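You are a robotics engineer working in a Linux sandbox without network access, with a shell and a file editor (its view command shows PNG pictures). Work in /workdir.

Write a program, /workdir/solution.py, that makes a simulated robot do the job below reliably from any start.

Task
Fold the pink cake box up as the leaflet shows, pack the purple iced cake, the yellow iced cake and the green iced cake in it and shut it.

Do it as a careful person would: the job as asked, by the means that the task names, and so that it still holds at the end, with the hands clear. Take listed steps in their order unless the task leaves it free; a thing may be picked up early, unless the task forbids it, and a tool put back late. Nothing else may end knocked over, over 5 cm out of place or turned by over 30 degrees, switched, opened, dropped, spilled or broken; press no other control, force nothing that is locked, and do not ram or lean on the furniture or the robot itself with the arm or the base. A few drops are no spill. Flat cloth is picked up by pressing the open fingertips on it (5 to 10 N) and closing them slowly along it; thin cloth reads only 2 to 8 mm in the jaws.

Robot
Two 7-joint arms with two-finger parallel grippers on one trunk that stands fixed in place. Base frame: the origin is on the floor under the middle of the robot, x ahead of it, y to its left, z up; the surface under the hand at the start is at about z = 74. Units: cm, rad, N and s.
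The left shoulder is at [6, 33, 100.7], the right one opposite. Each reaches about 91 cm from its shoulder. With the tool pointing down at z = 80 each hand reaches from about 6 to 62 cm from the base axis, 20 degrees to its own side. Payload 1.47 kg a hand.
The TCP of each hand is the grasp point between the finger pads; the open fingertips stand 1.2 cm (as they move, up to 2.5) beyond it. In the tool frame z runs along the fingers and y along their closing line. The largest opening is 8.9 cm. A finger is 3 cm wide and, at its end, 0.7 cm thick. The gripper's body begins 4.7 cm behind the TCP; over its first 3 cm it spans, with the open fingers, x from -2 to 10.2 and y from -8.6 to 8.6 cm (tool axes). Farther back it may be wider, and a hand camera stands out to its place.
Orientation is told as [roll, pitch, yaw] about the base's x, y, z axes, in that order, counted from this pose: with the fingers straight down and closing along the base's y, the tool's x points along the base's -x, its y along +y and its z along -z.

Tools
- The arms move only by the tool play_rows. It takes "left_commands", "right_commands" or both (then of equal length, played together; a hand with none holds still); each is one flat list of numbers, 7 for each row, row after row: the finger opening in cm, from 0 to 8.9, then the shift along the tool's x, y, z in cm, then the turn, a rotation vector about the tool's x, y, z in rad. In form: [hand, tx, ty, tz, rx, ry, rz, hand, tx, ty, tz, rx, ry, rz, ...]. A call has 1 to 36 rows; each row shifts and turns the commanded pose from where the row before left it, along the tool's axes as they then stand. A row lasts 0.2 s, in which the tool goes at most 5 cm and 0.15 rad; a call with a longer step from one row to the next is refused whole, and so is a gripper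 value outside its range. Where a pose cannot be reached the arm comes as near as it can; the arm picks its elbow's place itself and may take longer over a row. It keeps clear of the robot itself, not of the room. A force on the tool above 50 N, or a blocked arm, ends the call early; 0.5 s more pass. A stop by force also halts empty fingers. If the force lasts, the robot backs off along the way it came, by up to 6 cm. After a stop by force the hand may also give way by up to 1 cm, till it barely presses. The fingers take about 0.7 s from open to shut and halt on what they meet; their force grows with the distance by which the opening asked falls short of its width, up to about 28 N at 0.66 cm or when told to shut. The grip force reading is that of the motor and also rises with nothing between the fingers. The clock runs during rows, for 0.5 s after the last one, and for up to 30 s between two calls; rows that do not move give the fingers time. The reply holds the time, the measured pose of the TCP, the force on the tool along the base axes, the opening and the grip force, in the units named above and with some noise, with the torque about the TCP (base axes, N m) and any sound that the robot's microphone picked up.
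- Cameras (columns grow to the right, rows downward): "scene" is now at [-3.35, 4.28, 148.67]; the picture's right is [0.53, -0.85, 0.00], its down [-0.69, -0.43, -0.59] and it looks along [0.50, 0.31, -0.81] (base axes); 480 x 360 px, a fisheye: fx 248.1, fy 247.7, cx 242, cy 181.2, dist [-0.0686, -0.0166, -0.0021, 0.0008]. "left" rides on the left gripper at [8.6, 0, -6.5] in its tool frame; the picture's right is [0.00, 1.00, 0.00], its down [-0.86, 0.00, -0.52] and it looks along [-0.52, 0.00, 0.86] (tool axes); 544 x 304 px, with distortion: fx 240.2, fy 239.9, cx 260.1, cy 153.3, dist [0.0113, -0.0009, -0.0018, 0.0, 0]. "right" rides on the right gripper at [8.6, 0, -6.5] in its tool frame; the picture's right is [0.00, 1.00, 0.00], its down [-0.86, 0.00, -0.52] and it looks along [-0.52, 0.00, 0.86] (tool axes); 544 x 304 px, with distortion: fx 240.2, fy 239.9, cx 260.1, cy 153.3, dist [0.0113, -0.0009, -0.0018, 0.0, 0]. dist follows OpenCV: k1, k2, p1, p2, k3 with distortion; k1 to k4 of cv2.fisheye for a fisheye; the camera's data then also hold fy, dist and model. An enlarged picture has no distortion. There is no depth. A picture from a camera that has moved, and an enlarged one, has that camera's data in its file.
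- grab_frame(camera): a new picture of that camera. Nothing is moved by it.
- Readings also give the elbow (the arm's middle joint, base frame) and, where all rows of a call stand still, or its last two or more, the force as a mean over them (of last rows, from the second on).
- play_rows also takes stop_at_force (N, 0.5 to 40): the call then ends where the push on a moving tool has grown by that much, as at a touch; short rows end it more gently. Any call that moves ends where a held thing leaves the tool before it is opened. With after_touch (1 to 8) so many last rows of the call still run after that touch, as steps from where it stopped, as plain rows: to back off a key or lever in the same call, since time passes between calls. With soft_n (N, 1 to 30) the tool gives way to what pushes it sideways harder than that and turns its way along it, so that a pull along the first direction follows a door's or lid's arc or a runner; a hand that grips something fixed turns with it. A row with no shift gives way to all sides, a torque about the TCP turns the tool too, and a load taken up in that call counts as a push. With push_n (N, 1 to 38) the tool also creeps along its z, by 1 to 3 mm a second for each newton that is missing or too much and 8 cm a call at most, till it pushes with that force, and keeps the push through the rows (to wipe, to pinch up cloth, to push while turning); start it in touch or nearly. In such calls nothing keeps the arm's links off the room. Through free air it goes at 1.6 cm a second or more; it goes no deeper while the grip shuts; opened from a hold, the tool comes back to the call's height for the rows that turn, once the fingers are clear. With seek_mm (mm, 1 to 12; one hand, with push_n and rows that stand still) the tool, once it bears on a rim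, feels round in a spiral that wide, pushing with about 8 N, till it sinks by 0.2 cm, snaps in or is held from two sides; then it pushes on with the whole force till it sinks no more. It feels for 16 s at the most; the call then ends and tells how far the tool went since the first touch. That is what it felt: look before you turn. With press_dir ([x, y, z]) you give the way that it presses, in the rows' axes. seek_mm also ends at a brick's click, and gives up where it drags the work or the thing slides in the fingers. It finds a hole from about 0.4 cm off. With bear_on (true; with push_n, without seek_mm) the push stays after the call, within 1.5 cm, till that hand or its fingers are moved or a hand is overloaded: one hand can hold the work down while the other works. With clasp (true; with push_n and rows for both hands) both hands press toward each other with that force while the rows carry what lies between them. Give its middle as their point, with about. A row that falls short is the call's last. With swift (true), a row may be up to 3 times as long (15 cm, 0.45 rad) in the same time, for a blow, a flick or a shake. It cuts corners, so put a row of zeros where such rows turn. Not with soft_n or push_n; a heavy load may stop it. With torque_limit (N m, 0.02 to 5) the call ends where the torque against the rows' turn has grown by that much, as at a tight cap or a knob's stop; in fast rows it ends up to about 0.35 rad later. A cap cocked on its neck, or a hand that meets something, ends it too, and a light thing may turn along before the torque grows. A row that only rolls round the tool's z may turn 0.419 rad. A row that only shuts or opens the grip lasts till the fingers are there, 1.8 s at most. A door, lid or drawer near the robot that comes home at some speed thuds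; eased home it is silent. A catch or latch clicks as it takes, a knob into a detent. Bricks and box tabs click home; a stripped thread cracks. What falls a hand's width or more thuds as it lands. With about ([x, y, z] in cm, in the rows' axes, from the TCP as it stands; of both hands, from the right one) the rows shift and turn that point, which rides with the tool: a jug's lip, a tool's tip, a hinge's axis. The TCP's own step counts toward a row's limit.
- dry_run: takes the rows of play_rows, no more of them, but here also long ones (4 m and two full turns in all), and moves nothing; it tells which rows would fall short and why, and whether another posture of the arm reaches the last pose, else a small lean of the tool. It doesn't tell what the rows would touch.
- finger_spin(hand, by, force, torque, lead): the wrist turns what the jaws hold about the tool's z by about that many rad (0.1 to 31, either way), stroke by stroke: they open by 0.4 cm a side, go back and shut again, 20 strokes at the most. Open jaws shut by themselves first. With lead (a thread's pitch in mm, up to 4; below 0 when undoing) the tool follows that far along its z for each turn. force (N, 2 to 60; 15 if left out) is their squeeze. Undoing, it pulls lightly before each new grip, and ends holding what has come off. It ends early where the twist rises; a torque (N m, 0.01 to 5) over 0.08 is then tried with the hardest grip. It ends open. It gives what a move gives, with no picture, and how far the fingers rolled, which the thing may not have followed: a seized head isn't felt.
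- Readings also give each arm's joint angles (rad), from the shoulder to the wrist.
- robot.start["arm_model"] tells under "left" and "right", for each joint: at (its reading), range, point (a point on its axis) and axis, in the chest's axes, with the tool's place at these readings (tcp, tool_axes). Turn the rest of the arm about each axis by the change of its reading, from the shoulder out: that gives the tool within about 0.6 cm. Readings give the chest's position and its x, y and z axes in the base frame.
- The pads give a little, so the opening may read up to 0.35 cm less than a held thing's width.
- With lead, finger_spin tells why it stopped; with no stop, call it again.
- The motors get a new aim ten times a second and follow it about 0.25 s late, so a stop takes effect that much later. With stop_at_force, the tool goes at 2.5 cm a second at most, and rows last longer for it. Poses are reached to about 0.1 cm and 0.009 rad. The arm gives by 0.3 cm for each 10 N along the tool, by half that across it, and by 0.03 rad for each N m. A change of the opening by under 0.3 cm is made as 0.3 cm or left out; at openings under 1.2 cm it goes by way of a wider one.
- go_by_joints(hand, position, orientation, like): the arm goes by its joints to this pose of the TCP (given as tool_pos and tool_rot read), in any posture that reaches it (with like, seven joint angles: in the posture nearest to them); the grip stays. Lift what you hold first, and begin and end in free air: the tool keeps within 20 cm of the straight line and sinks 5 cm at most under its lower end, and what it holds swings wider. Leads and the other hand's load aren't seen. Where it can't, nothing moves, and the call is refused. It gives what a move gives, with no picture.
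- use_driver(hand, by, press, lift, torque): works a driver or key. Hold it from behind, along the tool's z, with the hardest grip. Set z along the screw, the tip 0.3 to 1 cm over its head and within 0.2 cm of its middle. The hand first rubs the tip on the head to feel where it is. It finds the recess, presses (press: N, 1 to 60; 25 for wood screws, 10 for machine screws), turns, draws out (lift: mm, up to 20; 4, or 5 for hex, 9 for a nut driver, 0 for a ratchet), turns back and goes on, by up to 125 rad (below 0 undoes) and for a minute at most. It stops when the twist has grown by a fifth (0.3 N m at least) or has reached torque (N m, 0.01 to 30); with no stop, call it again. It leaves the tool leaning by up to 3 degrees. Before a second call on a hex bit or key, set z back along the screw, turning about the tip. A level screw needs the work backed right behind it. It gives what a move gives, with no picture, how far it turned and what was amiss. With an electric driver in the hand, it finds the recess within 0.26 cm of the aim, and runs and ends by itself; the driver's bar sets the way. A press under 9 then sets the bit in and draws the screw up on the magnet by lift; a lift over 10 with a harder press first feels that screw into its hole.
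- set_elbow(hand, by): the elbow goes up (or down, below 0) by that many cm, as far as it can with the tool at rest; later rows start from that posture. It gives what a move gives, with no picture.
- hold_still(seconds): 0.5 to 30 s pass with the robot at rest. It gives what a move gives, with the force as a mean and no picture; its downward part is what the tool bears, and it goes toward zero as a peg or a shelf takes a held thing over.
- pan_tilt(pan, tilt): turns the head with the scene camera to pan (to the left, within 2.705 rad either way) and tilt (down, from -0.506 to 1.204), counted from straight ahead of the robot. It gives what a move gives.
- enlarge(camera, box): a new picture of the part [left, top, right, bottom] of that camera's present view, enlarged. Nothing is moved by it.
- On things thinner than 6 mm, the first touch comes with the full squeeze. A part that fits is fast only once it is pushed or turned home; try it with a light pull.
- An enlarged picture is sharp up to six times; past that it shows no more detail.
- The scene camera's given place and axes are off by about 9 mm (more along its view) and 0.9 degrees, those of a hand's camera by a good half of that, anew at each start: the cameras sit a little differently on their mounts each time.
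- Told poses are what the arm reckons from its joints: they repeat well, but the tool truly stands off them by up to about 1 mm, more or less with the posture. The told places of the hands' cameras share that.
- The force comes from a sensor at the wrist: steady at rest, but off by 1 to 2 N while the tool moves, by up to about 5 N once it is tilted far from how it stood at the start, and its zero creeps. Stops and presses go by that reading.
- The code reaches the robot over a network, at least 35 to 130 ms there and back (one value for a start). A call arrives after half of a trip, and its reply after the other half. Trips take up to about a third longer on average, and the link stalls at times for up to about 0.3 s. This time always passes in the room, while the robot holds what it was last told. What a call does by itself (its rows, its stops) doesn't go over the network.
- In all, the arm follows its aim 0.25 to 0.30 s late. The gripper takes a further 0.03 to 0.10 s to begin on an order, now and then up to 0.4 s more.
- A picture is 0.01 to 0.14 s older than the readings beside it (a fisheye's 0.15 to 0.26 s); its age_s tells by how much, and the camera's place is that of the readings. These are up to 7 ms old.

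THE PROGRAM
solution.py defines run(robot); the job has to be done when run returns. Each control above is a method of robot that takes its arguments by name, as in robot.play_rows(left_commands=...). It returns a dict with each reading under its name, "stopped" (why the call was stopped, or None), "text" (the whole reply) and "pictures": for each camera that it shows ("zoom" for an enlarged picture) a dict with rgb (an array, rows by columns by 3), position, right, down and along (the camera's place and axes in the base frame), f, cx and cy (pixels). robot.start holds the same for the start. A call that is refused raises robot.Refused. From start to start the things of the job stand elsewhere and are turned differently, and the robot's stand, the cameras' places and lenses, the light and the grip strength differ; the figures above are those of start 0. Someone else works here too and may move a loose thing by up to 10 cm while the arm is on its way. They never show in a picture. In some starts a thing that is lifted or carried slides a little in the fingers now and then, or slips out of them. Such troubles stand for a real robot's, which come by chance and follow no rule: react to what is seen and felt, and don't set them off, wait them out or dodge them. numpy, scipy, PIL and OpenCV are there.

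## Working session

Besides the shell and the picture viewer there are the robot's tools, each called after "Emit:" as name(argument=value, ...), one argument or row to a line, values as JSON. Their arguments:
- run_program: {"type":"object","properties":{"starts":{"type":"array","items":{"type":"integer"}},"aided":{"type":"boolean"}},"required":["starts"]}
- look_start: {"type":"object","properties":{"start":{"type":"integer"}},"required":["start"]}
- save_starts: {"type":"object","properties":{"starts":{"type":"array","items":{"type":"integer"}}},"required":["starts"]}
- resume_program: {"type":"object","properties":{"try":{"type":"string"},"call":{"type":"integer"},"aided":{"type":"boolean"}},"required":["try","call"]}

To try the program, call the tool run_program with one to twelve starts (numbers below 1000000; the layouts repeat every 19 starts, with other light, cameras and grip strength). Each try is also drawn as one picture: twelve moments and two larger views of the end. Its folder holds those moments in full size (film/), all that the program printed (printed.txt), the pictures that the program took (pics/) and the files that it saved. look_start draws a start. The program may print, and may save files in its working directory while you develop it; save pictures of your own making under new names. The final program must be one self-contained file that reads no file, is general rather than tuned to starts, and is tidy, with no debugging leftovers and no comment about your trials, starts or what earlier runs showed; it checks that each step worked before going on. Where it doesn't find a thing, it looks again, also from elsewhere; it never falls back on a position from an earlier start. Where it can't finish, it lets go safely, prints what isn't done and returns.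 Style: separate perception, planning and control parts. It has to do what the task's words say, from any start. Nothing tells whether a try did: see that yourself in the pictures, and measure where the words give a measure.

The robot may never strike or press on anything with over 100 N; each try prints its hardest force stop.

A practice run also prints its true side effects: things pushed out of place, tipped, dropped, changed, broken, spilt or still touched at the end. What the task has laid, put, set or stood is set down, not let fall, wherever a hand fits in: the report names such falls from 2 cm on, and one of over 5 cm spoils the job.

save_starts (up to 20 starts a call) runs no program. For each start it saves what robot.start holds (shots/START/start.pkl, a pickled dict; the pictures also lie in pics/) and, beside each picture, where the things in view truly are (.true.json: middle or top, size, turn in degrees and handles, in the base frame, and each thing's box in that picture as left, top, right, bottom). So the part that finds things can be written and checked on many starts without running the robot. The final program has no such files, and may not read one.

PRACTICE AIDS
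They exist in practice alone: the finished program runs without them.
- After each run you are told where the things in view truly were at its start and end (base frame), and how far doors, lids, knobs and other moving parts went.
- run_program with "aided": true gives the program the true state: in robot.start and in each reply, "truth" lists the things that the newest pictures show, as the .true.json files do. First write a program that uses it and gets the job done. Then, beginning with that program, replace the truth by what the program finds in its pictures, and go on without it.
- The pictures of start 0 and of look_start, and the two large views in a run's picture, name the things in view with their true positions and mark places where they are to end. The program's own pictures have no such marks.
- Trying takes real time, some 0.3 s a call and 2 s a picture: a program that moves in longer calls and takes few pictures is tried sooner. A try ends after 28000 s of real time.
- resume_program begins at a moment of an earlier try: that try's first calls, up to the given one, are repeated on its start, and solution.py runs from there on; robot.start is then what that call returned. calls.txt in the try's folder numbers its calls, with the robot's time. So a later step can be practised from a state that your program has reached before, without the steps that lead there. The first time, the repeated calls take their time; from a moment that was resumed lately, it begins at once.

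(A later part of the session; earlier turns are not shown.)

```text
truly, parts that move: pink cake box right side turns from 90 (shut) to 0 (open) degrees: 0 at the start, -0.1 to 158 on the way, 90.3 at the end; pink cake box right front ear turns from 90 (shut) to 0 (open) degrees: -0 at the start, -70 to 149.1 on the way, 89.6 at the end; pink cake box left front ear turns from 90 (shut) to 0 (open) degrees: -0 at the start, -68.4 to 147.8 on the way, 89.6 at the end; pink cake box left side turns from 90 (shut) to 0 (open) degrees: 0 at the start, 0 to 157.4 on the way, 90.5 at the end; pink cake box right back ear turns from 90 (shut) to 0 (open) degrees: 0 at the start, -70 to 143.1 on the way, 89.4 at the end; pink cake box front wall turns from 90 (shut) to 0 (open) degrees: -0 at the start, -0 to 90.6 on the way, 89.4 at the end; pink cake box wall top turns from 90 (shut) to 0 (open) degrees: -0 at the start, -0.1 to 98.8 on the way, 81.2 at the end; pink cake box inner wall turns from 90 (shut) to 0 (open) degrees: 0 at the start, 0 to 109 on the way, 97.7 at the end
Could not roll the inner wall over the ears: stopped in row 2 (left hand): the force on the tool passed its limit at 50 N (the readings are from after the stop); the commanded pose is now the measured one
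The box is folded, packed and shut.
END [712 1157s] real 1190

start 57: the program ran to its end; ended at 1037 s after 621 calls; force stops 0; side effects: none; picture: runs/068_start57/film.png
truly, at the start (base frame, cm): pink cake box middle [50.2, 24.1, 74.1], turned -59.0 degrees; purple iced cake middle [42.4, 46.2, 75.2], turned 139.0 degrees; pink cake box inside top [50.4, 24.2, 74.3], turned -59.0 degrees; yellow iced cake middle [53.6, 49.2, 75.2], turned 144.0 degrees; green iced cake middle [64.0, 7.0, 75.2], turned 148.0 degrees; pink cake box right front ear middle [47.9, 10.3, 74.1], turned to -0.0 degrees (shut 90.0, open 0.0); pink cake box left back ear middle [52.3, 37.9, 74.1], turned to 0.0 degrees (shut 90.0, open 0.0); pink cake box left side middle [44.7, 33.5, 74.1], turned to 0.0 degrees (shut 90.0, open 0.0); pink cake box wall top middle [40.5, 18.4, 74.1], turned to -0.0 degrees (shut 90.0, open 0.0); pink cake box inner wall middle [38.4, 17.1, 74.1], turned to 0.0 degrees (shut 90.0, open 0.0); pink cake box right side middle [55.7, 14.8, 74.1], turned to 0.0 degrees (shut 90.0, open 0.0); pink cake box front wall middle [42.6, 19.7, 74.1], turned to -0.0 degrees (shut 90.0, open 0.0); pink cake box left lid wing middle [60.2, 41.4, 74.1], turned to 0.0 degrees (shut 90.0, open 0.0); pink cake box left front ear middle [36.9, 28.8, 74.1], turned to -0.0 degrees (shut 90.0, open 0.0); pink cake box back wall middle [57.8, 28.6, 74.1], turned to -0.0 degrees (shut 90.0, open 0.0); pink cake box right back ear middle [63.2, 19.3, 74.1], turned to 0.0 degrees (shut 90.0, open 0.0)
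truly, at the end (base frame, cm): pink cake box middle [50.0, 12.8, 74.1], turned -3.0 degrees; purple iced cake middle [45.0, 13.8, 75.5], turned 87.0 degrees; pink cake box inside top [50.0, 13.0, 74.3], turned -3.0 degrees; yellow iced cake middle [50.0, 13.5, 75.5], turned -94.0 degrees; pink cake box wall top middle [49.6, 6.5, 78.5], turned to 81.0 degrees (shut 90.0, open 0.0); napkin middle [63.1, -24.4, 75.9], its own corners [[61.6, -27.1, 74.0], [52.6, -22.7, 74.1], [61.8, -15.9, 74.6], [75.9, -31.4, 74.1]], 24% lying open; pink cake box front wall middle [49.6, 6.2, 76.3], turned to 89.4 degrees (shut 90.0, open 0.0); pink cake box left front ear middle [43.7, 6.9, 76.3], turned to 89.6 degrees (shut 90.0, open 0.0); pink cake box inner wall middle [49.6, 6.9, 76.4], turned to 97.9 degrees (shut 90.0, open 0.0); pink cake box lid flap middle [49.7, 7.3, 76.7], turned to 86.3 degrees (shut 90.0, open 0.0); pink cake box right front ear middle [55.5, 6.1, 76.3], turned to 89.6 degrees (shut 90.0, open 0.0); pink cake box left back ear middle [44.2, 19.5, 76.3], turned to 89.4 degrees (shut 90.0, open 0.0); pink cake box back wall middle [50.4, 19.6, 76.3], turned to 87.1 degrees (shut 90.0, open 0.0); pink cake box right back ear middle [56.6, 18.8, 76.3], turned to 89.4 degrees (shut 90.0, open 0.0); pink cake box lid middle [50.0, 13.5, 78.4], turned to 93.1 degrees (shut 90.0, open 0.0); pink cake box left side middle [41.4, 13.3, 76.3], turned to 90.7 degrees (shut 90.0, open 0.0)
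truly, parts that move: pink cake box right front ear turns from 90 (shut) to 0 (open) degrees: -0 at the start, -70.4 to 148.3 on the way, 89.6 at the end; pink cake box left back ear turns from 90 (shut) to 0 (open) degrees: 0 at the start, -69.7 to 144.4 on the way, 89.4 at the end; pink cake box left side turns from 90 (shut) to 0 (open) degrees: 0 at the start, 0 to 157.9 on the way, 90.7 at the end; pink cake box wall top turns from 90 (shut) to 0 (open) degrees: -0 at the start, -0.1 to 99.2 on the way, 81 at the end; pink cake box inner wall turns from 90 (shut) to 0 (open) degrees: 0 at the start, 0 to 109.1 on the way, 97.9 at the end; pink cake box right side turns from 90 (shut) to 0 (open) degrees: 0 at the start, 0 to 158.1 on the way, 90.5 at the end; pink cake box front wall turns from 90 (shut) to 0 (open) degrees: -0 at the start, -0 to 90.8 on the way, 89.4 at the end; pink cake box left lid wing turns from 90 (shut) to 0 (open) degrees: 0 at the start, 0 to 153.3 on the way, 90.8 at the end
The box is folded, packed and shut.
END [621 1037s] real 1073

start 58: the program ran to its end; ended at 1063 s after 659 calls; force stops 0; side effects: none; picture: runs/068_start58/film.png
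truly, at the start (base frame, cm): pink cake box middle [60.1, 19.2, 74.1], turned 96.0 degrees; purple iced cake middle [52.6, 49.0, 75.2], turned -54.0 degrees; pink cake box inside top [60.0, 19.2, 74.3], turned 96.0 degrees; yellow iced cake middle [58.7, 38.5, 75.2], turned -39.0 degrees; green iced cake middle [46.0, -1.4, 75.2], turned -129.0 degrees; pink cake box left lid wing middle [43.8, 7.7, 74.1], turned to 0.0 degrees (shut 90.0, open 0.0); pink cake box left back ear middle [52.5, 7.6, 74.1], turned to 0.0 degrees (shut 90.0, open 0.0); pink cake box lid middle [43.1, 17.5, 74.1], turned to -0.0 degrees (shut 90.0, open 0.0); pink cake box right lid wing middle [41.9, 27.2, 74.1], turned to 0.0 degrees (shut 90.0, open 0.0); pink cake box back wall middle [51.3, 18.3, 74.1], turned to -0.0 degrees (shut 90.0, open 0.0); pink cake box left side middle [61.2, 8.4, 74.1], turned to 0.0 degrees (shut 90.0, open 0.0); pink cake box lid flap middle [35.3, 16.7, 74.1], turned to 0.0 degrees (shut 90.0, open 0.0); pink cake box right back ear middle [50.4, 29.1, 74.1], turned to 0.0 degrees (shut 90.0, open 0.0); pink cake box left front ear middle [70.2, 9.3, 74.1], turned to -0.0 degrees (shut 90.0, open 0.0); pink cake box right side middle [59.1, 30.0, 74.1], turned to 0.0 degrees (shut 90.0, open 0.0); pink cake box front wall middle [68.9, 20.1, 74.1], turned to -0.0 degrees (shut 90.0, open 0.0)
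truly, at the end (base frame, cm): pink cake box middle [51.0, 12.1, 74.1], turned 3.0 degrees; purple iced cake middle [46.0, 12.5, 75.5], turned -90.0 degrees; pink cake box inside top [51.0, 12.2, 74.3], turned 3.0 degrees; yellow iced cake middle [50.9, 12.7, 75.5], turned -86.0 degrees; napkin middle [63.1, -24.4, 75.9], its own corners [[61.6, -27.1, 74.0], [52.6, -22.7, 74.1], [61.8, -15.9, 74.6], [75.9, -31.4, 74.1]], 24% lying open; pink cake box wall top middle [51.3, 5.7, 78.5], turned to 81.1 degrees (shut 90.0, open 0.0); pink cake box left front ear middle [45.4, 5.5, 76.2], turned to 89.6 degrees (shut 90.0, open 0.0); pink cake box front wall middle [51.3, 5.4, 76.3], turned to 89.4 degrees (shut 90.0, open 0.0); pink cake box inner wall middle [51.3, 6.1, 76.4], turned to 97.8 degrees (shut 90.0, open 0.0); pink cake box lid flap middle [51.2, 6.5, 76.5], turned to 85.5 degrees (shut 90.0, open 0.0); pink cake box back wall middle [50.7, 18.8, 76.3], turned to 87.1 degrees (shut 90.0, open 0.0); pink cake box right front ear middle [57.2, 6.0, 76.3], turned to 89.6 degrees (shut 90.0, open 0.0); pink cake box left back ear middle [44.6, 18.1, 76.2], turned to 89.4 degrees (shut 90.0, open 0.0); pink cake box right back ear middle [56.9, 18.7, 76.2], turned to 89.4 degrees (shut 90.0, open 0.0); pink cake box left side middle [42.4, 11.7, 76.3], turned to 91.1 degrees (shut 90.0, open 0.0); pink cake box lid middle [51.0, 12.8, 78.3], turned to 94.1 degrees (shut 90.0, open 0.0)
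truly, parts that move: pink cake box left lid wing turns from 90 (shut) to 0 (open) degrees: 0 at the start, 0 to 153.1 on the way, 90.7 at the end; pink cake box left back ear turns from 90 (shut) to 0 (open) degrees: 0 at the start, -70 to 146.3 on the way, 89.4 at the end; pink cake box lid turns from 90 (shut) to 0 (open) degrees: -0 at the start, -0.2 to 94.1 on the way, 94.1 at the end; pink cake box right lid wing turns from 90 (shut) to 0 (open) degrees: 0 at the start, 0 to 159.2 on the way, 94.5 at the end; pink cake box back wall turns from 90 (shut) to 0 (open) degrees: -0 at the start, -0.2 to 90.6 on the way, 87.1 at the end; pink cake box left side turns from 90 (shut) to 0 (open) degrees: 0 at the start, -0.1 to 158 on the way, 91.1 at the end; pink cake box lid flap turns from 90 (shut) to 0 (open) degrees: 0 at the start, 0 to 121.5 on the way, 85.5 at the end; pink cake box right back ear turns from 90 (shut) to 0 (open) degrees: 0 at the start, -69.3 to 144.4 on the way, 89.4 at the end
The box is folded, packed and shut.
END [659 1063s] real 1146

start 59: the program ran to its end; ended at 1205 s after 713 calls; force stops 0; side effects: none; picture: runs/068_start59/film.png
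truly, at the start (base frame, cm): pink cake box middle [42.5, 16.7, 74.1], turned -82.0 degrees; purple iced cake middle [38.0, 40.0, 75.2], turned -63.0 degrees; pink cake box inside top [42.6, 16.7, 74.3], turned -82.0 degrees; yellow iced cake middle [56.6, 38.7, 75.2], turned -8.0 degrees; green iced cake middle [40.4, -4.1, 75.2], turned 41.0 degrees; pink cake box right side middle [43.9, 6.0, 74.1], turned to 0.0 degrees (shut 90.0, open 0.0); pink cake box right back ear middle [52.6, 7.2, 74.1], turned to 0.0 degrees (shut 90.0, open 0.0); pink cake box right front ear middle [34.9, 4.8, 74.1], turned to -0.0 degrees (shut 90.0, open 0.0); pink cake box back wall middle [51.2, 17.9, 74.1], turned to -0.0 degrees (shut 90.0, open 0.0); pink cake box right lid wing middle [61.0, 9.3, 74.1], turned to 0.0 degrees (shut 90.0, open 0.0); pink cake box front wall middle [33.7, 15.6, 74.1], turned to -0.0 degrees (shut 90.0, open 0.0); pink cake box wall top middle [31.2, 15.2, 74.1], turned to -0.0 degrees (shut 90.0, open 0.0); pink cake box lid middle [59.4, 19.0, 74.1], turned to -0.0 degrees (shut 90.0, open 0.0); pink cake box left front ear middle [32.1, 26.2, 74.1], turned to -0.0 degrees (shut 90.0, open 0.0); pink cake box inner wall middle [28.8, 14.9, 74.1], turned to -0.0 degrees (shut 90.0, open 0.0); pink cake box left side middle [41.0, 27.4, 74.1], turned to 0.0 degrees (shut 90.0, open 0.0)
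truly, at the end (base frame, cm): pink cake box middle [47.5, 2.3, 74.1], turned -2.0 degrees; purple iced cake middle [42.4, 3.1, 75.5], turned -92.0 degrees; pink cake box inside top [47.5, 2.5, 74.3], turned -2.0 degrees; yellow iced cake middle [47.4, 2.9, 75.5], turned 87.0 degrees; green iced cake middle [52.3, 2.6, 75.5], turned 88.0 degrees; napkin middle [58.1, -34.4, 75.9], its own corners [[56.6, -37.1, 74.0], [47.6, -32.7, 74.1], [56.8, -25.9, 74.6], [70.9, -41.4, 74.1]], 24% lying open; pink cake box wall top middle [47.2, -4.0, 78.5], turned to 81.3 degrees (shut 90.0, open 0.0); pink cake box front wall middle [47.2, -4.3, 76.3], turned to 89.4 degrees (shut 90.0, open 0.0); pink cake box inner wall middle [47.2, -3.6, 76.4], turned to 97.6 degrees (shut 90.0, open 0.0); pink cake box lid flap middle [47.2, -3.2, 76.4], turned to 85.4 degrees (shut 90.0, open 0.0); pink cake box right front ear middle [53.1, -4.2, 76.2], turned to 89.6 degrees (shut 90.0, open 0.0); pink cake box back wall middle [47.8, 9.1, 76.3], turned to 87.2 degrees (shut 90.0, open 0.0); pink cake box left back ear middle [41.6, 9.0, 76.3], turned to 89.4 degrees (shut 90.0, open 0.0); pink cake box right back ear middle [53.9, 8.4, 76.2], turned to 89.4 degrees (shut 90.0, open 0.0); pink cake box lid middle [47.5, 3.1, 78.3], turned to 94.2 degrees (shut 90.0, open 0.0); pink cake box left side middle [38.8, 2.7, 76.3], turned to 90.1 degrees (shut 90.0, open 0.0)
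truly, parts that move: pink cake box right side turns from 90 (shut) to 0 (open) degrees: 0 at the start, -0.5 to 157.9 on the way, 91.1 at the end; pink cake box right back ear turns from 90 (shut) to 0 (open) degrees: 0 at the start, -69.6 to 146 on the way, 89.4 at the end; pink cake box right front ear turns from 90 (shut) to 0 (open) degrees: -0 at the start, -69.6 to 144.5 on the way, 89.6 at the end; pink cake box back wall turns from 90 (shut) to 0 (open) degrees: -0 at the start, -0.3 to 90.6 on the way, 87.2 at the end; pink cake box right lid wing turns from 90 (shut) to 0 (open) degrees: 0 at the start, 0 to 158.3 on the way, 94 at the end; pink cake box front wall turns from 90 (shut) to 0 (open) degrees: -0 at the start, -0.1 to 90.7 on the way, 89.4 at the end; pink cake box wall top turns from 90 (shut) to 0 (open) degrees: -0 at the start, -0.5 to 98.3 on the way, 81.3 at the end; pink cake box lid turns from 90 (shut) to 0 (open) degrees: -0 at the start, -0.2 to 94.2 on the way, 94.2 at the end
Could not fold the far side: the edge slipped off the pad
Could not raise the front wall: it stands at 0 degrees
The box is folded, packed and shut.
END [713 1205s] real 1272

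start 60: the program ran to its end; ended at 1084 s after 656 calls; force stops 0; side effects: none; picture: runs/068_start60/film.png
truly, at the start (base frame, cm): pink cake box middle [37.8, 22.3, 74.1], turned -92.0 degrees; purple iced cake middle [35.2, 43.3, 75.2], turned -156.0 degrees; pink cake box inside top [38.0, 22.3, 74.3], turned -92.0 degrees; yellow iced cake middle [54.7, 37.8, 75.2], turned -178.0 degrees; green iced cake middle [42.2, 3.4, 75.2], turned -53.0 degrees; pink cake box left front ear middle [29.1, 33.4, 74.1], turned to -0.0 degrees (shut 90.0, open 0.0); pink cake box left side middle [38.2, 33.1, 74.1], turned to 0.0 degrees (shut 90.0, open 0.0); pink cake box right back ear middle [46.1, 11.2, 74.1], turned to 0.0 degrees (shut 90.0, open 0.0); pink cake box inner wall middle [24.0, 22.8, 74.1], turned to -0.0 degrees (shut 90.0, open 0.0); pink cake box wall top middle [26.5, 22.7, 74.1], turned to -0.0 degrees (shut 90.0, open 0.0); pink cake box front wall middle [29.0, 22.6, 74.1], turned to -0.0 degrees (shut 90.0, open 0.0); pink cake box right side middle [37.4, 11.5, 74.1], turned to 0.0 degrees (shut 90.0, open 0.0); pink cake box right lid wing middle [54.8, 11.8, 74.1], turned to 0.0 degrees (shut 90.0, open 0.0); pink cake box left back ear middle [46.9, 32.7, 74.1], turned to 0.0 degrees (shut 90.0, open 0.0); pink cake box back wall middle [46.6, 21.9, 74.1], turned to -0.0 degrees (shut 90.0, open 0.0); pink cake box right front ear middle [28.4, 11.8, 74.1], turned to -0.0 degrees (shut 90.0, open 0.0)
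truly, at the end (base frame, cm): pink cake box middle [47.2, 8.1, 74.1], turned -4.0 degrees; purple iced cake middle [42.4, 9.0, 75.5], turned -94.0 degrees; pink cake box inside top [47.2, 8.3, 74.3], turned -4.0 degrees; yellow iced cake middle [47.3, 8.8, 75.5], turned -94.0 degrees; green iced cake middle [52.2, 8.5, 75.5], turned -95.0 degrees; napkin middle [53.0, -29.4, 75.9], its own corners [[51.6, -32.1, 74.0], [42.5, -27.7, 74.1], [51.8, -20.9, 74.6], [65.9, -36.5, 74.1]], 24% lying open; pink cake box wall top middle [46.8, 1.8, 78.5], turned to 80.8 degrees (shut 90.0, open 0.0); pink cake box front wall middle [46.8, 1.4, 76.3], turned to 89.4 degrees (shut 90.0, open 0.0); pink cake box inner wall middle [46.8, 2.1, 76.4], turned to 98.2 degrees (shut 90.0, open 0.0); pink cake box lid flap middle [46.9, 2.6, 76.6], turned to 86.0 degrees (shut 90.0, open 0.0); pink cake box left front ear middle [40.9, 2.2, 76.3], turned to 89.6 degrees (shut 90.0, open 0.0); pink cake box right front ear middle [52.7, 1.4, 76.3], turned to 89.5 degrees (shut 90.0, open 0.0); pink cake box back wall middle [47.7, 14.9, 76.3], turned to 87.1 degrees (shut 90.0, open 0.0); pink cake box left back ear middle [41.5, 14.8, 76.3], turned to 89.4 degrees (shut 90.0, open 0.0); pink cake box right back ear middle [53.8, 14.0, 76.3], turned to 89.3 degrees (shut 90.0, open 0.0); pink cake box lid middle [47.3, 8.8, 78.4], turned to 93.5 degrees (shut 90.0, open 0.0)
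truly, parts that move: pink cake box left front ear turns from 90 (shut) to 0 (open) degrees: -0 at the start, -72.4 to 152.9 on the way, 89.6 at the end; pink cake box left side turns from 90 (shut) to 0 (open) degrees: 0 at the start, 0 to 158.7 on the way, 90.8 at the end; pink cake box right back ear turns from 90 (shut) to 0 (open) degrees: 0 at the start, -70.3 to 141.6 on the way, 89.3 at the end; pink cake box inner wall turns from 90 (shut) to 0 (open) degrees: -0 at the start, -0 to 109.3 on the way, 98.2 at the end; pink cake box wall top turns from 90 (shut) to 0 (open) degrees: -0 at the start, -0.2 to 98.8 on the way, 80.8 at the end; pink cake box front wall turns from 90 (shut) to 0 (open) degrees: -0 at the start, -0 to 91.2 on the way, 89.4 at the end; pink cake box right side turns from 90 (shut) to 0 (open) degrees: 0 at the start, -0.1 to 158.1 on the way, 89.9 at the end; pink cake box right lid wing turns from 90 (shut) to 0 (open) degrees: 0 at the start, 0 to 158.4 on the way, 94 at the end
The box is folded, packed and shut.
END [656 1084s] real 1154

start 61: the program ran to its end; ended at 1125 s after 670 calls; force stops 0; side effects: none; picture: runs/068_start61/film.png
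truly, at the start (base frame, cm): pink cake box middle [52.8, 12.0, 74.1], turned -57.0 degrees; purple iced cake middle [41.8, 31.9, 75.2], turned -29.0 degrees; pink cake box inside top [53.0, 12.1, 74.3], turned -57.0 degrees; yellow iced cake middle [51.8, 34.0, 75.2], turned -42.0 degrees; green iced cake middle [44.7, -19.6, 75.2], turned 13.0 degrees; pink cake box left side middle [46.9, 21.1, 74.1], turned to 0.0 degrees (shut 90.0, open 0.0); pink cake box left back ear middle [54.3, 25.8, 74.1], turned to 0.0 degrees (shut 90.0, open 0.0); pink cake box left front ear middle [39.4, 16.1, 74.1], turned to -0.0 degrees (shut 90.0, open 0.0); pink cake box left lid wing middle [62.1, 29.6, 74.1], turned to 0.0 degrees (shut 90.0, open 0.0); pink cake box back wall middle [60.2, 16.8, 74.1], turned to -0.0 degrees (shut 90.0, open 0.0); pink cake box front wall middle [45.4, 7.2, 74.1], turned to -0.0 degrees (shut 90.0, open 0.0); pink cake box wall top middle [43.3, 5.8, 74.1], turned to -0.0 degrees (shut 90.0, open 0.0); pink cake box lid middle [67.2, 21.3, 74.1], turned to -0.0 degrees (shut 90.0, open 0.0); pink cake box inner wall middle [41.3, 4.5, 74.1], turned to 0.0 degrees (shut 90.0, open 0.0); pink cake box right front ear middle [51.1, -2.0, 74.1], turned to -0.0 degrees (shut 90.0, open 0.0); pink cake box right side middle [58.7, 2.9, 74.1], turned to 0.0 degrees (shut 90.0, open 0.0)
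truly, at the end (base frame, cm): pink cake box middle [47.7, 2.7, 74.1], turned -4.0 degrees; purple iced cake middle [42.8, 3.6, 75.5], turned -93.0 degrees; pink cake box inside top [47.7, 2.9, 74.3], turned -4.0 degrees; yellow iced cake middle [47.6, 3.3, 75.5], turned -92.0 degrees; green iced cake middle [52.5, 2.9, 75.5], turned 86.0 degrees; napkin middle [58.0, -34.4, 75.9], its own corners [[56.6, -37.1, 74.0], [47.5, -32.7, 74.1], [56.8, -25.9, 74.6], [70.9, -41.5, 74.1]], 24% lying open; pink cake box wall top middle [47.3, -3.7, 78.5], turned to 82.3 degrees (shut 90.0, open 0.0); pink cake box front wall middle [47.2, -4.0, 76.3], turned to 89.4 degrees (shut 90.0, open 0.0); pink cake box inner wall middle [47.3, -3.3, 76.4], turned to 96.7 degrees (shut 90.0, open 0.0); pink cake box left front ear middle [41.4, -3.3, 76.3], turned to 89.6 degrees (shut 90.0, open 0.0); pink cake box lid flap middle [47.3, -2.8, 76.5], turned to 85.5 degrees (shut 90.0, open 0.0); pink cake box right front ear middle [53.2, -4.0, 76.3], turned to 89.6 degrees (shut 90.0, open 0.0); pink cake box back wall middle [48.1, 9.4, 76.3], turned to 87.1 degrees (shut 90.0, open 0.0); pink cake box left back ear middle [41.9, 9.4, 76.2], turned to 89.4 degrees (shut 90.0, open 0.0); pink cake box right back ear middle [54.3, 8.6, 76.3], turned to 89.4 degrees (shut 90.0, open 0.0); pink cake box lid middle [47.7, 3.4, 78.3], turned to 94.0 degrees (shut 90.0, open 0.0)
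truly, parts that move: pink cake box left side turns from 90 (shut) to 0 (open) degrees: 0 at the start, -0.1 to 158.2 on the way, 90.9 at the end; pink cake box left back ear turns from 90 (shut) to 0 (open) degrees: 0 at the start, -70.9 to 144.3 on the way, 89.4 at the end; pink cake box left front ear turns from 90 (shut) to 0 (open) degrees: -0 at the start, -71 to 150.9 on the way, 89.6 at the end; pink cake box left lid wing turns from 90 (shut) to 0 (open) degrees: 0 at the start, 0 to 153.7 on the way, 91.1 at the end; pink cake box back wall turns from 90 (shut) to 0 (open) degrees: -0 at the start, -0.2 to 90.6 on the way, 87.1 at the end; pink cake box front wall turns from 90 (shut) to 0 (open) degrees: -0 at the start, -0 to 90.6 on the way, 89.4 at the end; pink cake box wall top turns from 90 (shut) to 0 (open) degrees: -0 at the start, -0.1 to 99 on the way, 82.3 at the end; pink cake box lid turns from 90 (shut) to 0 (open) degrees: -0 at the start, -0.2 to 94 on the way, 94 at the end
The box is folded, packed and shut.
END [670 1125s] real 1182

start 62: the program ran to its end; ended at 1101 s after 679 calls; force stops 0; side effects: none; picture: runs/068_start62/film.png
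truly, at the start (base frame, cm): pink cake box middle [47.6, 19.0, 74.1], turned -103.0 degrees; purple iced cake middle [67.6, 45.8, 75.2], turned -154.0 degrees; pink cake box inside top [47.8, 19.0, 74.3], turned -103.0 degrees; yellow iced cake middle [51.1, 40.4, 75.2], turned 61.0 degrees; green iced cake middle [58.6, -1.6, 75.2], turned 109.0 degrees; pink cake box left front ear middle [41.1, 31.5, 74.1], turned to -0.0 degrees (shut 90.0, open 0.0); pink cake box left side middle [50.0, 29.6, 74.1], turned to 0.0 degrees (shut 90.0, open 0.0); pink cake box right side middle [45.3, 8.5, 74.1], turned to 0.0 degrees (shut 90.0, open 0.0); pink cake box right back ear middle [53.8, 6.6, 74.1], turned to 0.0 degrees (shut 90.0, open 0.0); pink cake box right front ear middle [36.4, 10.5, 74.1], turned to -0.0 degrees (shut 90.0, open 0.0); pink cake box left back ear middle [58.5, 27.7, 74.1], turned to 0.0 degrees (shut 90.0, open 0.0); pink cake box right lid wing middle [62.4, 5.7, 74.1], turned to 0.0 degrees (shut 90.0, open 0.0); pink cake box back wall middle [56.2, 17.1, 74.1], turned to -0.0 degrees (shut 90.0, open 0.0); pink cake box front wall middle [39.0, 21.0, 74.1], turned to -0.0 degrees (shut 90.0, open 0.0); pink cake box wall top middle [36.6, 21.5, 74.1], turned to -0.0 degrees (shut 90.0, open 0.0); pink cake box inner wall middle [34.2, 22.0, 74.1], turned to 0.0 degrees (shut 90.0, open 0.0)
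truly, at the end (base frame, cm): pink cake box middle [47.5, 7.9, 74.1], turned -2.0 degrees; purple iced cake middle [42.4, 8.6, 75.5], turned -93.0 degrees; pink cake box inside top [47.5, 8.0, 74.3], turned -2.0 degrees; yellow iced cake middle [47.5, 8.6, 75.5], turned 87.0 degrees; napkin middle [58.0, -29.4, 75.9], its own corners [[56.6, -32.1, 74.0], [47.5, -27.7, 74.1], [56.8, -20.9, 74.6], [70.9, -36.5, 74.1]], 24% lying open; pink cake box wall top middle [47.4, 1.5, 78.5], turned to 81.2 degrees (shut 90.0, open 0.0); pink cake box front wall middle [47.3, 1.2, 76.3], turned to 89.4 degrees (shut 90.0, open 0.0); pink cake box inner wall middle [47.4, 1.9, 76.4], turned to 97.8 degrees (shut 90.0, open 0.0); pink cake box left front ear middle [41.4, 1.7, 76.3], turned to 89.5 degrees (shut 90.0, open 0.0); pink cake box lid flap middle [47.4, 2.3, 76.9], turned to 87.0 degrees (shut 90.0, open 0.0); pink cake box right front ear middle [53.3, 1.4, 76.3], turned to 89.6 degrees (shut 90.0, open 0.0); pink cake box back wall middle [47.7, 14.6, 76.3], turned to 87.0 degrees (shut 90.0, open 0.0); pink cake box left back ear middle [41.5, 14.4, 76.3], turned to 89.3 degrees (shut 90.0, open 0.0); pink cake box right back ear middle [53.9, 14.0, 76.3], turned to 89.4 degrees (shut 90.0, open 0.0); pink cake box lid middle [47.6, 8.6, 78.5], turned to 92.3 degrees (shut 90.0, open 0.0); pink cake box left lid wing middle [39.3, 8.5, 76.9], turned to 90.0 degrees (shut 90.0, open 0.0)
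truly, parts that move: pink cake box left front ear turns from 90 (shut) to 0 (open) degrees: -0 at the start, -68.3 to 148.6 on the way, 89.5 at the end; pink cake box left side turns from 90 (shut) to 0 (open) degrees: 0 at the start, 0 to 157.4 on the way, 89.8 at the end; pink cake box right side turns from 90 (shut) to 0 (open) degrees: 0 at the start, -0.1 to 158 on the way, 90.6 at the end; pink cake box right back ear turns from 90 (shut) to 0 (open) degrees: 0 at the start, -70 to 144.2 on the way, 89.4 at the end; pink cake box right front ear turns from 90 (shut) to 0 (open) degrees: -0 at the start, -70.1 to 148.6 on the way, 89.6 at the end; pink cake box left back ear turns from 90 (shut) to 0 (open) degrees: 0 at the start, -68.3 to 141.8 on the way, 89.3 at the end; pink cake box right lid wing turns from 90 (shut) to 0 (open) degrees: 0 at the start, 0 to 158.7 on the way, 94.2 at the end; pink cake box back wall turns from 90 (shut) to 0 (open) degrees: -0 at the start, -0.2 to 90.6 on the way, 87 at the end
The box is folded, packed and shut.
END [679 1101s] real 1180

start 63: the program ran to its end; ended at 1166 s after 703 calls; force stops 0; side effects: none; picture: runs/068_start63/film.png
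truly, at the start (base frame, cm): pink cake box middle [56.5, 9.7, 74.1], turned -159.0 degrees; purple iced cake middle [36.2, 39.6, 75.2], turned 34.0 degrees; pink cake box inside top [56.6, 9.6, 74.3], turned -159.0 degrees; yellow iced cake middle [68.3, 29.7, 75.2], turned 112.0 degrees; green iced cake middle [42.4, -6.6, 75.2], turned -169.0 degrees; pink cake box right back ear middle [49.7, -2.4, 74.1], turned to 0.0 degrees (shut 90.0, open 0.0); pink cake box right side middle [46.5, 5.8, 74.1], turned to 0.0 degrees (shut 90.0, open 0.0); pink cake box right lid wing middle [53.8, -10.0, 74.1], turned to 0.0 degrees (shut 90.0, open 0.0); pink cake box inner wall middle [51.5, 22.5, 74.1], turned to 0.0 degrees (shut 90.0, open 0.0); pink cake box back wall middle [59.7, 1.5, 74.1], turned to -0.0 degrees (shut 90.0, open 0.0); pink cake box wall top middle [52.4, 20.3, 74.1], turned to -0.0 degrees (shut 90.0, open 0.0); pink cake box right front ear middle [43.2, 14.2, 74.1], turned to -0.0 degrees (shut 90.0, open 0.0); pink cake box front wall middle [53.3, 17.9, 74.1], turned to -0.0 degrees (shut 90.0, open 0.0); pink cake box lid middle [62.8, -6.2, 74.1], turned to -0.0 degrees (shut 90.0, open 0.0); pink cake box lid flap middle [65.6, -13.5, 74.1], turned to 0.0 degrees (shut 90.0, open 0.0); pink cake box left front ear middle [63.3, 22.1, 74.1], turned to -0.0 degrees (shut 90.0, open 0.0)
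truly, at the end (base frame, cm): pink cake box middle [47.4, 2.7, 74.1], turned -2.0 degrees; purple iced cake middle [42.4, 3.3, 75.5], turned 87.0 degrees; pink cake box inside top [47.4, 2.9, 74.3], turned -2.0 degrees; yellow iced cake middle [47.3, 3.2, 75.5], turned 91.0 degrees; green iced cake middle [52.3, 3.1, 75.5], turned -93.0 degrees; napkin middle [58.0, -34.4, 75.9], its own corners [[56.6, -37.1, 74.0], [47.5, -32.7, 74.1], [56.8, -25.9, 74.6], [70.9, -41.5, 74.1]], 24% lying open; pink cake box wall top middle [47.1, -3.6, 78.5], turned to 82.0 degrees (shut 90.0, open 0.0); pink cake box front wall middle [47.1, -3.9, 76.3], turned to 89.4 degrees (shut 90.0, open 0.0); pink cake box inner wall middle [47.1, -3.2, 76.4], turned to 96.9 degrees (shut 90.0, open 0.0); pink cake box lid flap middle [47.2, -2.8, 76.8], turned to 86.6 degrees (shut 90.0, open 0.0); pink cake box right front ear middle [53.0, -3.8, 76.2], turned to 89.6 degrees (shut 90.0, open 0.0); pink cake box back wall middle [47.7, 9.5, 76.3], turned to 87.0 degrees (shut 90.0, open 0.0); pink cake box left back ear middle [41.5, 9.3, 76.3], turned to 89.4 degrees (shut 90.0, open 0.0); pink cake box right back ear middle [53.8, 8.8, 76.2], turned to 89.4 degrees (shut 90.0, open 0.0); pink cake box lid middle [47.4, 3.4, 78.5], turned to 92.9 degrees (shut 90.0, open 0.0); pink cake box left lid wing middle [39.2, 3.5, 76.9], turned to 90.8 degrees (shut 90.0, open 0.0)
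truly, parts that move: pink cake box right back ear turns from 90 (shut) to 0 (open) degrees: 0 at the start, -68.5 to 145.5 on the way, 89.4 at the end; pink cake box right side turns from 90 (shut) to 0 (open) degrees: 0 at the start, -0.1 to 157.6 on the way, 91.2 at the end; pink cake box right lid wing turns from 90 (shut) to 0 (open) degrees: 0 at the start, 0 to 158.7 on the way, 94.2 at the end; pink cake box inner wall turns from 90 (shut) to 0 (open) degrees: 0 at the start, 0 to 109.3 on the way, 96.9 at the end; pink cake box back wall turns from 90 (shut) to 0 (open) degrees: -0 at the start, -0.3 to 90.6 on the way, 87 at the end; pink cake box wall top turns from 90 (shut) to 0 (open) degrees: -0 at the start, -0.2 to 99 on the way, 82 at the end; pink cake box right front ear turns from 90 (shut) to 0 (open) degrees: -0 at the start, -68.5 to 146.8 on the way, 89.6 at the end; pink cake box front wall turns from 90 (shut) to 0 (open) degrees: -0 at the start, -0.1 to 90.7 on the way, 89.4 at the end
The box is folded, packed and shut.
END [703 1166s] real 1264

start 66: the program ran to its end; ended at 1161 s after 708 calls; force stops 0; side effects: none; picture: runs/068_start66/film.png
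truly, at the start (base frame, cm): pink cake box middle [46.5, 19.9, 74.1], turned -72.0 degrees; purple iced cake middle [53.7, 43.2, 75.2], turned -58.0 degrees; pink cake box inside top [46.7, 20.0, 74.3], turned -72.0 degrees; yellow iced cake middle [29.3, 34.1, 75.2], turned 91.0 degrees; green iced cake middle [35.3, -13.0, 75.2], turned -87.0 degrees; pink cake box right side middle [49.8, 9.6, 74.1], turned to 0.0 degrees (shut 90.0, open 0.0); pink cake box right back ear middle [58.1, 12.3, 74.1], turned to 0.0 degrees (shut 90.0, open 0.0); pink cake box right front ear middle [41.1, 6.9, 74.1], turned to -0.0 degrees (shut 90.0, open 0.0); pink cake box right lid wing middle [66.0, 15.8, 74.1], turned to 0.0 degrees (shut 90.0, open 0.0); pink cake box back wall middle [54.9, 22.6, 74.1], turned to -0.0 degrees (shut 90.0, open 0.0); pink cake box front wall middle [38.1, 17.2, 74.1], turned to -0.0 degrees (shut 90.0, open 0.0); leaflet middle [83.8, 11.6, 87.3], turned -90.0 degrees; pink cake box wall top middle [35.7, 16.5, 74.1], turned to -0.0 degrees (shut 90.0, open 0.0); pink cake box left front ear middle [34.6, 27.5, 74.1], turned to -0.0 degrees (shut 90.0, open 0.0); pink cake box inner wall middle [33.4, 15.7, 74.1], turned to 0.0 degrees (shut 90.0, open 0.0); pink cake box left side middle [43.2, 30.2, 74.1], turned to 0.0 degrees (shut 90.0, open 0.0)
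truly, at the end (base frame, cm): pink cake box middle [47.1, 2.5, 74.1], turned -3.0 degrees; purple iced cake middle [42.1, 3.2, 75.5], turned -92.0 degrees; pink cake box inside top [47.1, 2.6, 74.3], turned -3.0 degrees; yellow iced cake middle [47.1, 3.0, 75.5], turned 87.0 degrees; green iced cake middle [52.1, 2.8, 75.5], turned -92.0 degrees; napkin middle [53.0, -34.4, 75.9], its own corners [[51.6, -37.1, 74.0], [42.5, -32.7, 74.1], [51.8, -25.9, 74.6], [65.9, -41.5, 74.1]], 24% lying open; pink cake box wall top middle [46.8, -3.9, 78.5], turned to 80.7 degrees (shut 90.0, open 0.0); pink cake box front wall middle [46.8, -4.2, 76.3], turned to 89.4 degrees (shut 90.0, open 0.0); pink cake box inner wall middle [46.8, -3.5, 76.4], turned to 98.3 degrees (shut 90.0, open 0.0); pink cake box lid flap middle [46.8, -3.0, 76.7], turned to 86.4 degrees (shut 90.0, open 0.0); pink cake box right front ear middle [52.7, -4.1, 76.2], turned to 89.6 degrees (shut 90.0, open 0.0); pink cake box back wall middle [47.4, 9.2, 76.3], turned to 87.0 degrees (shut 90.0, open 0.0); pink cake box left back ear middle [41.2, 9.1, 76.2], turned to 89.4 degrees (shut 90.0, open 0.0); pink cake box right back ear middle [53.6, 8.5, 76.2], turned to 89.4 degrees (shut 90.0, open 0.0); pink cake box lid middle [47.1, 3.2, 78.4], turned to 93.0 degrees (shut 90.0, open 0.0); pink cake box left lid wing middle [39.0, 3.3, 76.8], turned to 92.6 degrees (shut 90.0, open 0.0)
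truly, parts that move: pink cake box right side turns from 90 (shut) to 0 (open) degrees: 0 at the start, -0.2 to 157.9 on the way, 91.3 at the end; pink cake box right back ear turns from 90 (shut) to 0 (open) degrees: 0 at the start, -69.8 to 146 on the way, 89.4 at the end; pink cake box right front ear turns from 90 (shut) to 0 (open) degrees: -0 at the start, -69.8 to 147.3 on the way, 89.6 at the end; pink cake box right lid wing turns from 90 (shut) to 0 (open) degrees: 0 at the start, 0 to 158.4 on the way, 94.1 at the end; pink cake box back wall turns from 90 (shut) to 0 (open) degrees: -0 at the start, -0.3 to 90.6 on the way, 87 at the end; pink cake box front wall turns from 90 (shut) to 0 (open) degrees: -0 at the start, -0 to 90.7 on the way, 89.4 at the end; pink cake box wall top turns from 90 (shut) to 0 (open) degrees: -0 at the start, -0.1 to 99.2 on the way, 80.7 at the end; pink cake box left front ear turns from 90 (shut) to 0 (open) degrees: -0 at the start, -71.5 to 150.5 on the way, 89.6 at the end
Could not fold the near side: the edge slipped off the pad
The box is folded, packed and shut.
END [708 1161s] real 1223

start 73: the program ran to its end; ended at 1191 s after 721 calls; force stops 0; side effects: none; picture: runs/068_start73/film.png
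truly, at the start (base frame, cm): pink cake box middle [40.8, 30.7, 74.1], turned -111.0 degrees; purple iced cake middle [30.6, 54.7, 75.2], turned 54.0 degrees; pink cake box inside top [41.0, 30.7, 74.3], turned -111.0 degrees; yellow iced cake middle [53.1, 48.9, 75.2], turned 127.0 degrees; green iced cake middle [38.4, 11.5, 75.2], turned 13.0 degrees; pink cake box right back ear middle [45.1, 17.5, 74.1], turned to 0.0 degrees (shut 90.0, open 0.0); pink cake box right lid wing middle [53.5, 15.3, 74.1], turned to 0.0 degrees (shut 90.0, open 0.0); pink cake box right side middle [36.9, 20.6, 74.1], turned to 0.0 degrees (shut 90.0, open 0.0); pink cake box back wall middle [49.0, 27.5, 74.1], turned to -0.0 degrees (shut 90.0, open 0.0); pink cake box lid middle [56.8, 24.5, 74.1], turned to -0.0 degrees (shut 90.0, open 0.0); pink cake box left front ear middle [36.3, 44.0, 74.1], turned to -0.0 degrees (shut 90.0, open 0.0); pink cake box lid flap middle [64.1, 21.7, 74.1], turned to 0.0 degrees (shut 90.0, open 0.0); pink cake box right front ear middle [28.5, 23.9, 74.1], turned to -0.0 degrees (shut 90.0, open 0.0); pink cake box left side middle [44.7, 40.8, 74.1], turned to 0.0 degrees (shut 90.0, open 0.0); napkin middle [53.0, -19.4, 75.9], its own corners [[51.6, -22.1, 74.0], [42.5, -17.7, 74.1], [51.8, -10.9, 74.6], [65.9, -26.5, 74.1]], 24% lying open; pink cake box inner wall middle [28.0, 35.7, 74.1], turned to 0.0 degrees (shut 90.0, open 0.0)
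truly, at the end (base frame, cm): pink cake box middle [44.3, 17.3, 74.1], turned -2.0 degrees; purple iced cake middle [39.4, 18.0, 75.5], turned 87.0 degrees; pink cake box inside top [44.3, 17.5, 74.3], turned -2.0 degrees; yellow iced cake middle [44.4, 17.7, 75.5], turned 89.0 degrees; green iced cake middle [49.2, 17.7, 75.5], turned 87.0 degrees; napkin middle [53.0, -19.4, 75.9], its own corners [[51.6, -22.1, 74.0], [42.5, -17.7, 74.1], [51.8, -10.9, 74.6], [65.9, -26.5, 74.1]], 24% lying open; pink cake box wall top middle [44.0, 11.0, 78.5], turned to 80.9 degrees (shut 90.0, open 0.0); pink cake box front wall middle [44.0, 10.6, 76.3], turned to 89.4 degrees (shut 90.0, open 0.0); pink cake box inner wall middle [44.0, 11.3, 76.4], turned to 98.0 degrees (shut 90.0, open 0.0); pink cake box left front ear middle [38.1, 11.2, 76.3], turned to 89.6 degrees (shut 90.0, open 0.0); pink cake box lid flap middle [44.0, 11.8, 76.7], turned to 86.5 degrees (shut 90.0, open 0.0); pink cake box right front ear middle [49.9, 10.7, 76.2], turned to 89.6 degrees (shut 90.0, open 0.0); pink cake box back wall middle [44.5, 24.1, 76.3], turned to 87.0 degrees (shut 90.0, open 0.0); pink cake box left back ear middle [38.3, 23.9, 76.3], turned to 89.4 degrees (shut 90.0, open 0.0); pink cake box right back ear middle [50.7, 23.4, 76.2], turned to 89.4 degrees (shut 90.0, open 0.0); pink cake box lid middle [44.3, 18.0, 78.5], turned to 92.9 degrees (shut 90.0, open 0.0)
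truly, parts that move: pink cake box right back ear turns from 90 (shut) to 0 (open) degrees: 0 at the start, -70 to 146.2 on the way, 89.4 at the end; pink cake box right lid wing turns from 90 (shut) to 0 (open) degrees: 0 at the start, 0 to 157.7 on the way, 93.7 at the end; pink cake box right side turns from 90 (shut) to 0 (open) degrees: 0 at the start, -0.2 to 158 on the way, 91.4 at the end; pink cake box back wall turns from 90 (shut) to 0 (open) degrees: -0 at the start, -0.3 to 90.6 on the way, 87 at the end; pink cake box lid turns from 90 (shut) to 0 (open) degrees: -0 at the start, -0.2 to 92.9 on the way, 92.9 at the end; pink cake box left front ear turns from 90 (shut) to 0 (open) degrees: -0 at the start, -70.5 to 146.8 on the way, 89.6 at the end; pink cake box lid flap turns from 90 (shut) to 0 (open) degrees: 0 at the start, 0 to 122.8 on the way, 86.5 at the end; pink cake box right front ear turns from 90 (shut) to 0 (open) degrees: -0 at the start, -70 to 148.5 on the way, 89.6 at the end
Could not raise the front wall: it stands at 0 degrees
The box is folded, packed and shut.
END [721 1191s] real 1217
```

```bash
cd /workdir && sed -n '/^STEP 8/,/^STEP 10/p' runs/068_start55/dbg.txt | cut -c1-260; cat dev/tr.py
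```

```text
STEP 8 [320 532s] raise the front wall real 592 cpu 29
    fit [325 539s] rs 0.83/167 at [46.61  2.65 74.03] -1.4 err [0.11 0.05] -0.4
    fit [338 568s] rs 0.90/91 at [46.61  2.67 74.03] -1.4 err [0.11 0.07] -0.4
    crease front wall 45.5 true 38.6
   = RS=85 LS=87 RFE=88 LFE=88 RBE=84 LBE=85 FW=39 WT=10 IW=1
STEP 9 [338 568s] roll the inner wall over the ears real 629 cpu 30
    fit [352 594s] rs 0.92/130 at [46.61  2.67 74.03] -1.4 err [0.11 0.07] -0.4
    STOP [366 622s] stopped in row 2 (left hand): the force on the tool passed its limit at 50 N (the readings are from after the stop); the commanded pose is now the measured one
Could not roll the inner wall over the ears: stopped in row 2 (left hand): the force on the tool passed its limit at 50 N (the readings are from after the stop); the commanded pose is now the measured one
    fit [377 634s] lrs 0.97/168 at [46.41  2.39 74.03] -2.4 err [0.01 0.09] -0.4
    fit [377 634s] lrs 0.97/168 at [46.41  2.39 74.03] -2.4 err [0.01 0.09] -0.4
    hold [383 647s] [ 0.52 -0.48 29.1 ] [-0.69  0.18  0.  ]
    fit [397 671s] rs 0.93/115 at [46.46  2.35 74.03] -2.3 err [0.06 0.05] -0.3
    fit [401 673s] rs 0.93/115 at [46.44  2.35 74.03] -2.3 err [0.04 0.05] -0.3
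    [409 688s] heard: click, click
    SHORT [411 693s] right [-0.21  0.01 -1.32] 0.01 [0.824, 0.241, -0.188, 2.061, 0.056, 0.852, 0.649]
   = RS=92 LS=92 RFE=90 LFE=90 RBE=84 LBE=84 FW=89 WT=81 IW=98
STEP 10 [411 693s] fold the near wing real 751 cpu 32
import sys,re
# tr.py RUN first last [angles]
r,a,z=sys.argv[1],int(sys.argv[2]),int(sys.argv[3]); names=(sys.argv[4] if len(sys.argv)>4 else 'RS LS RFE LFE FW WT IW').split()
for l in open(f'/workdir/runs/{r}/trace.txt'):
    n=int(l[1:].split()[0])
    if a<=n<=z:
        p=l.split('|'); print(re.sub(r' +',' ',re.sub(r'\d+s\]',']',p[0])+' '.join(x for x in p[1].split() if x.split('=')[0] in names)).replace('[ ','['))
```

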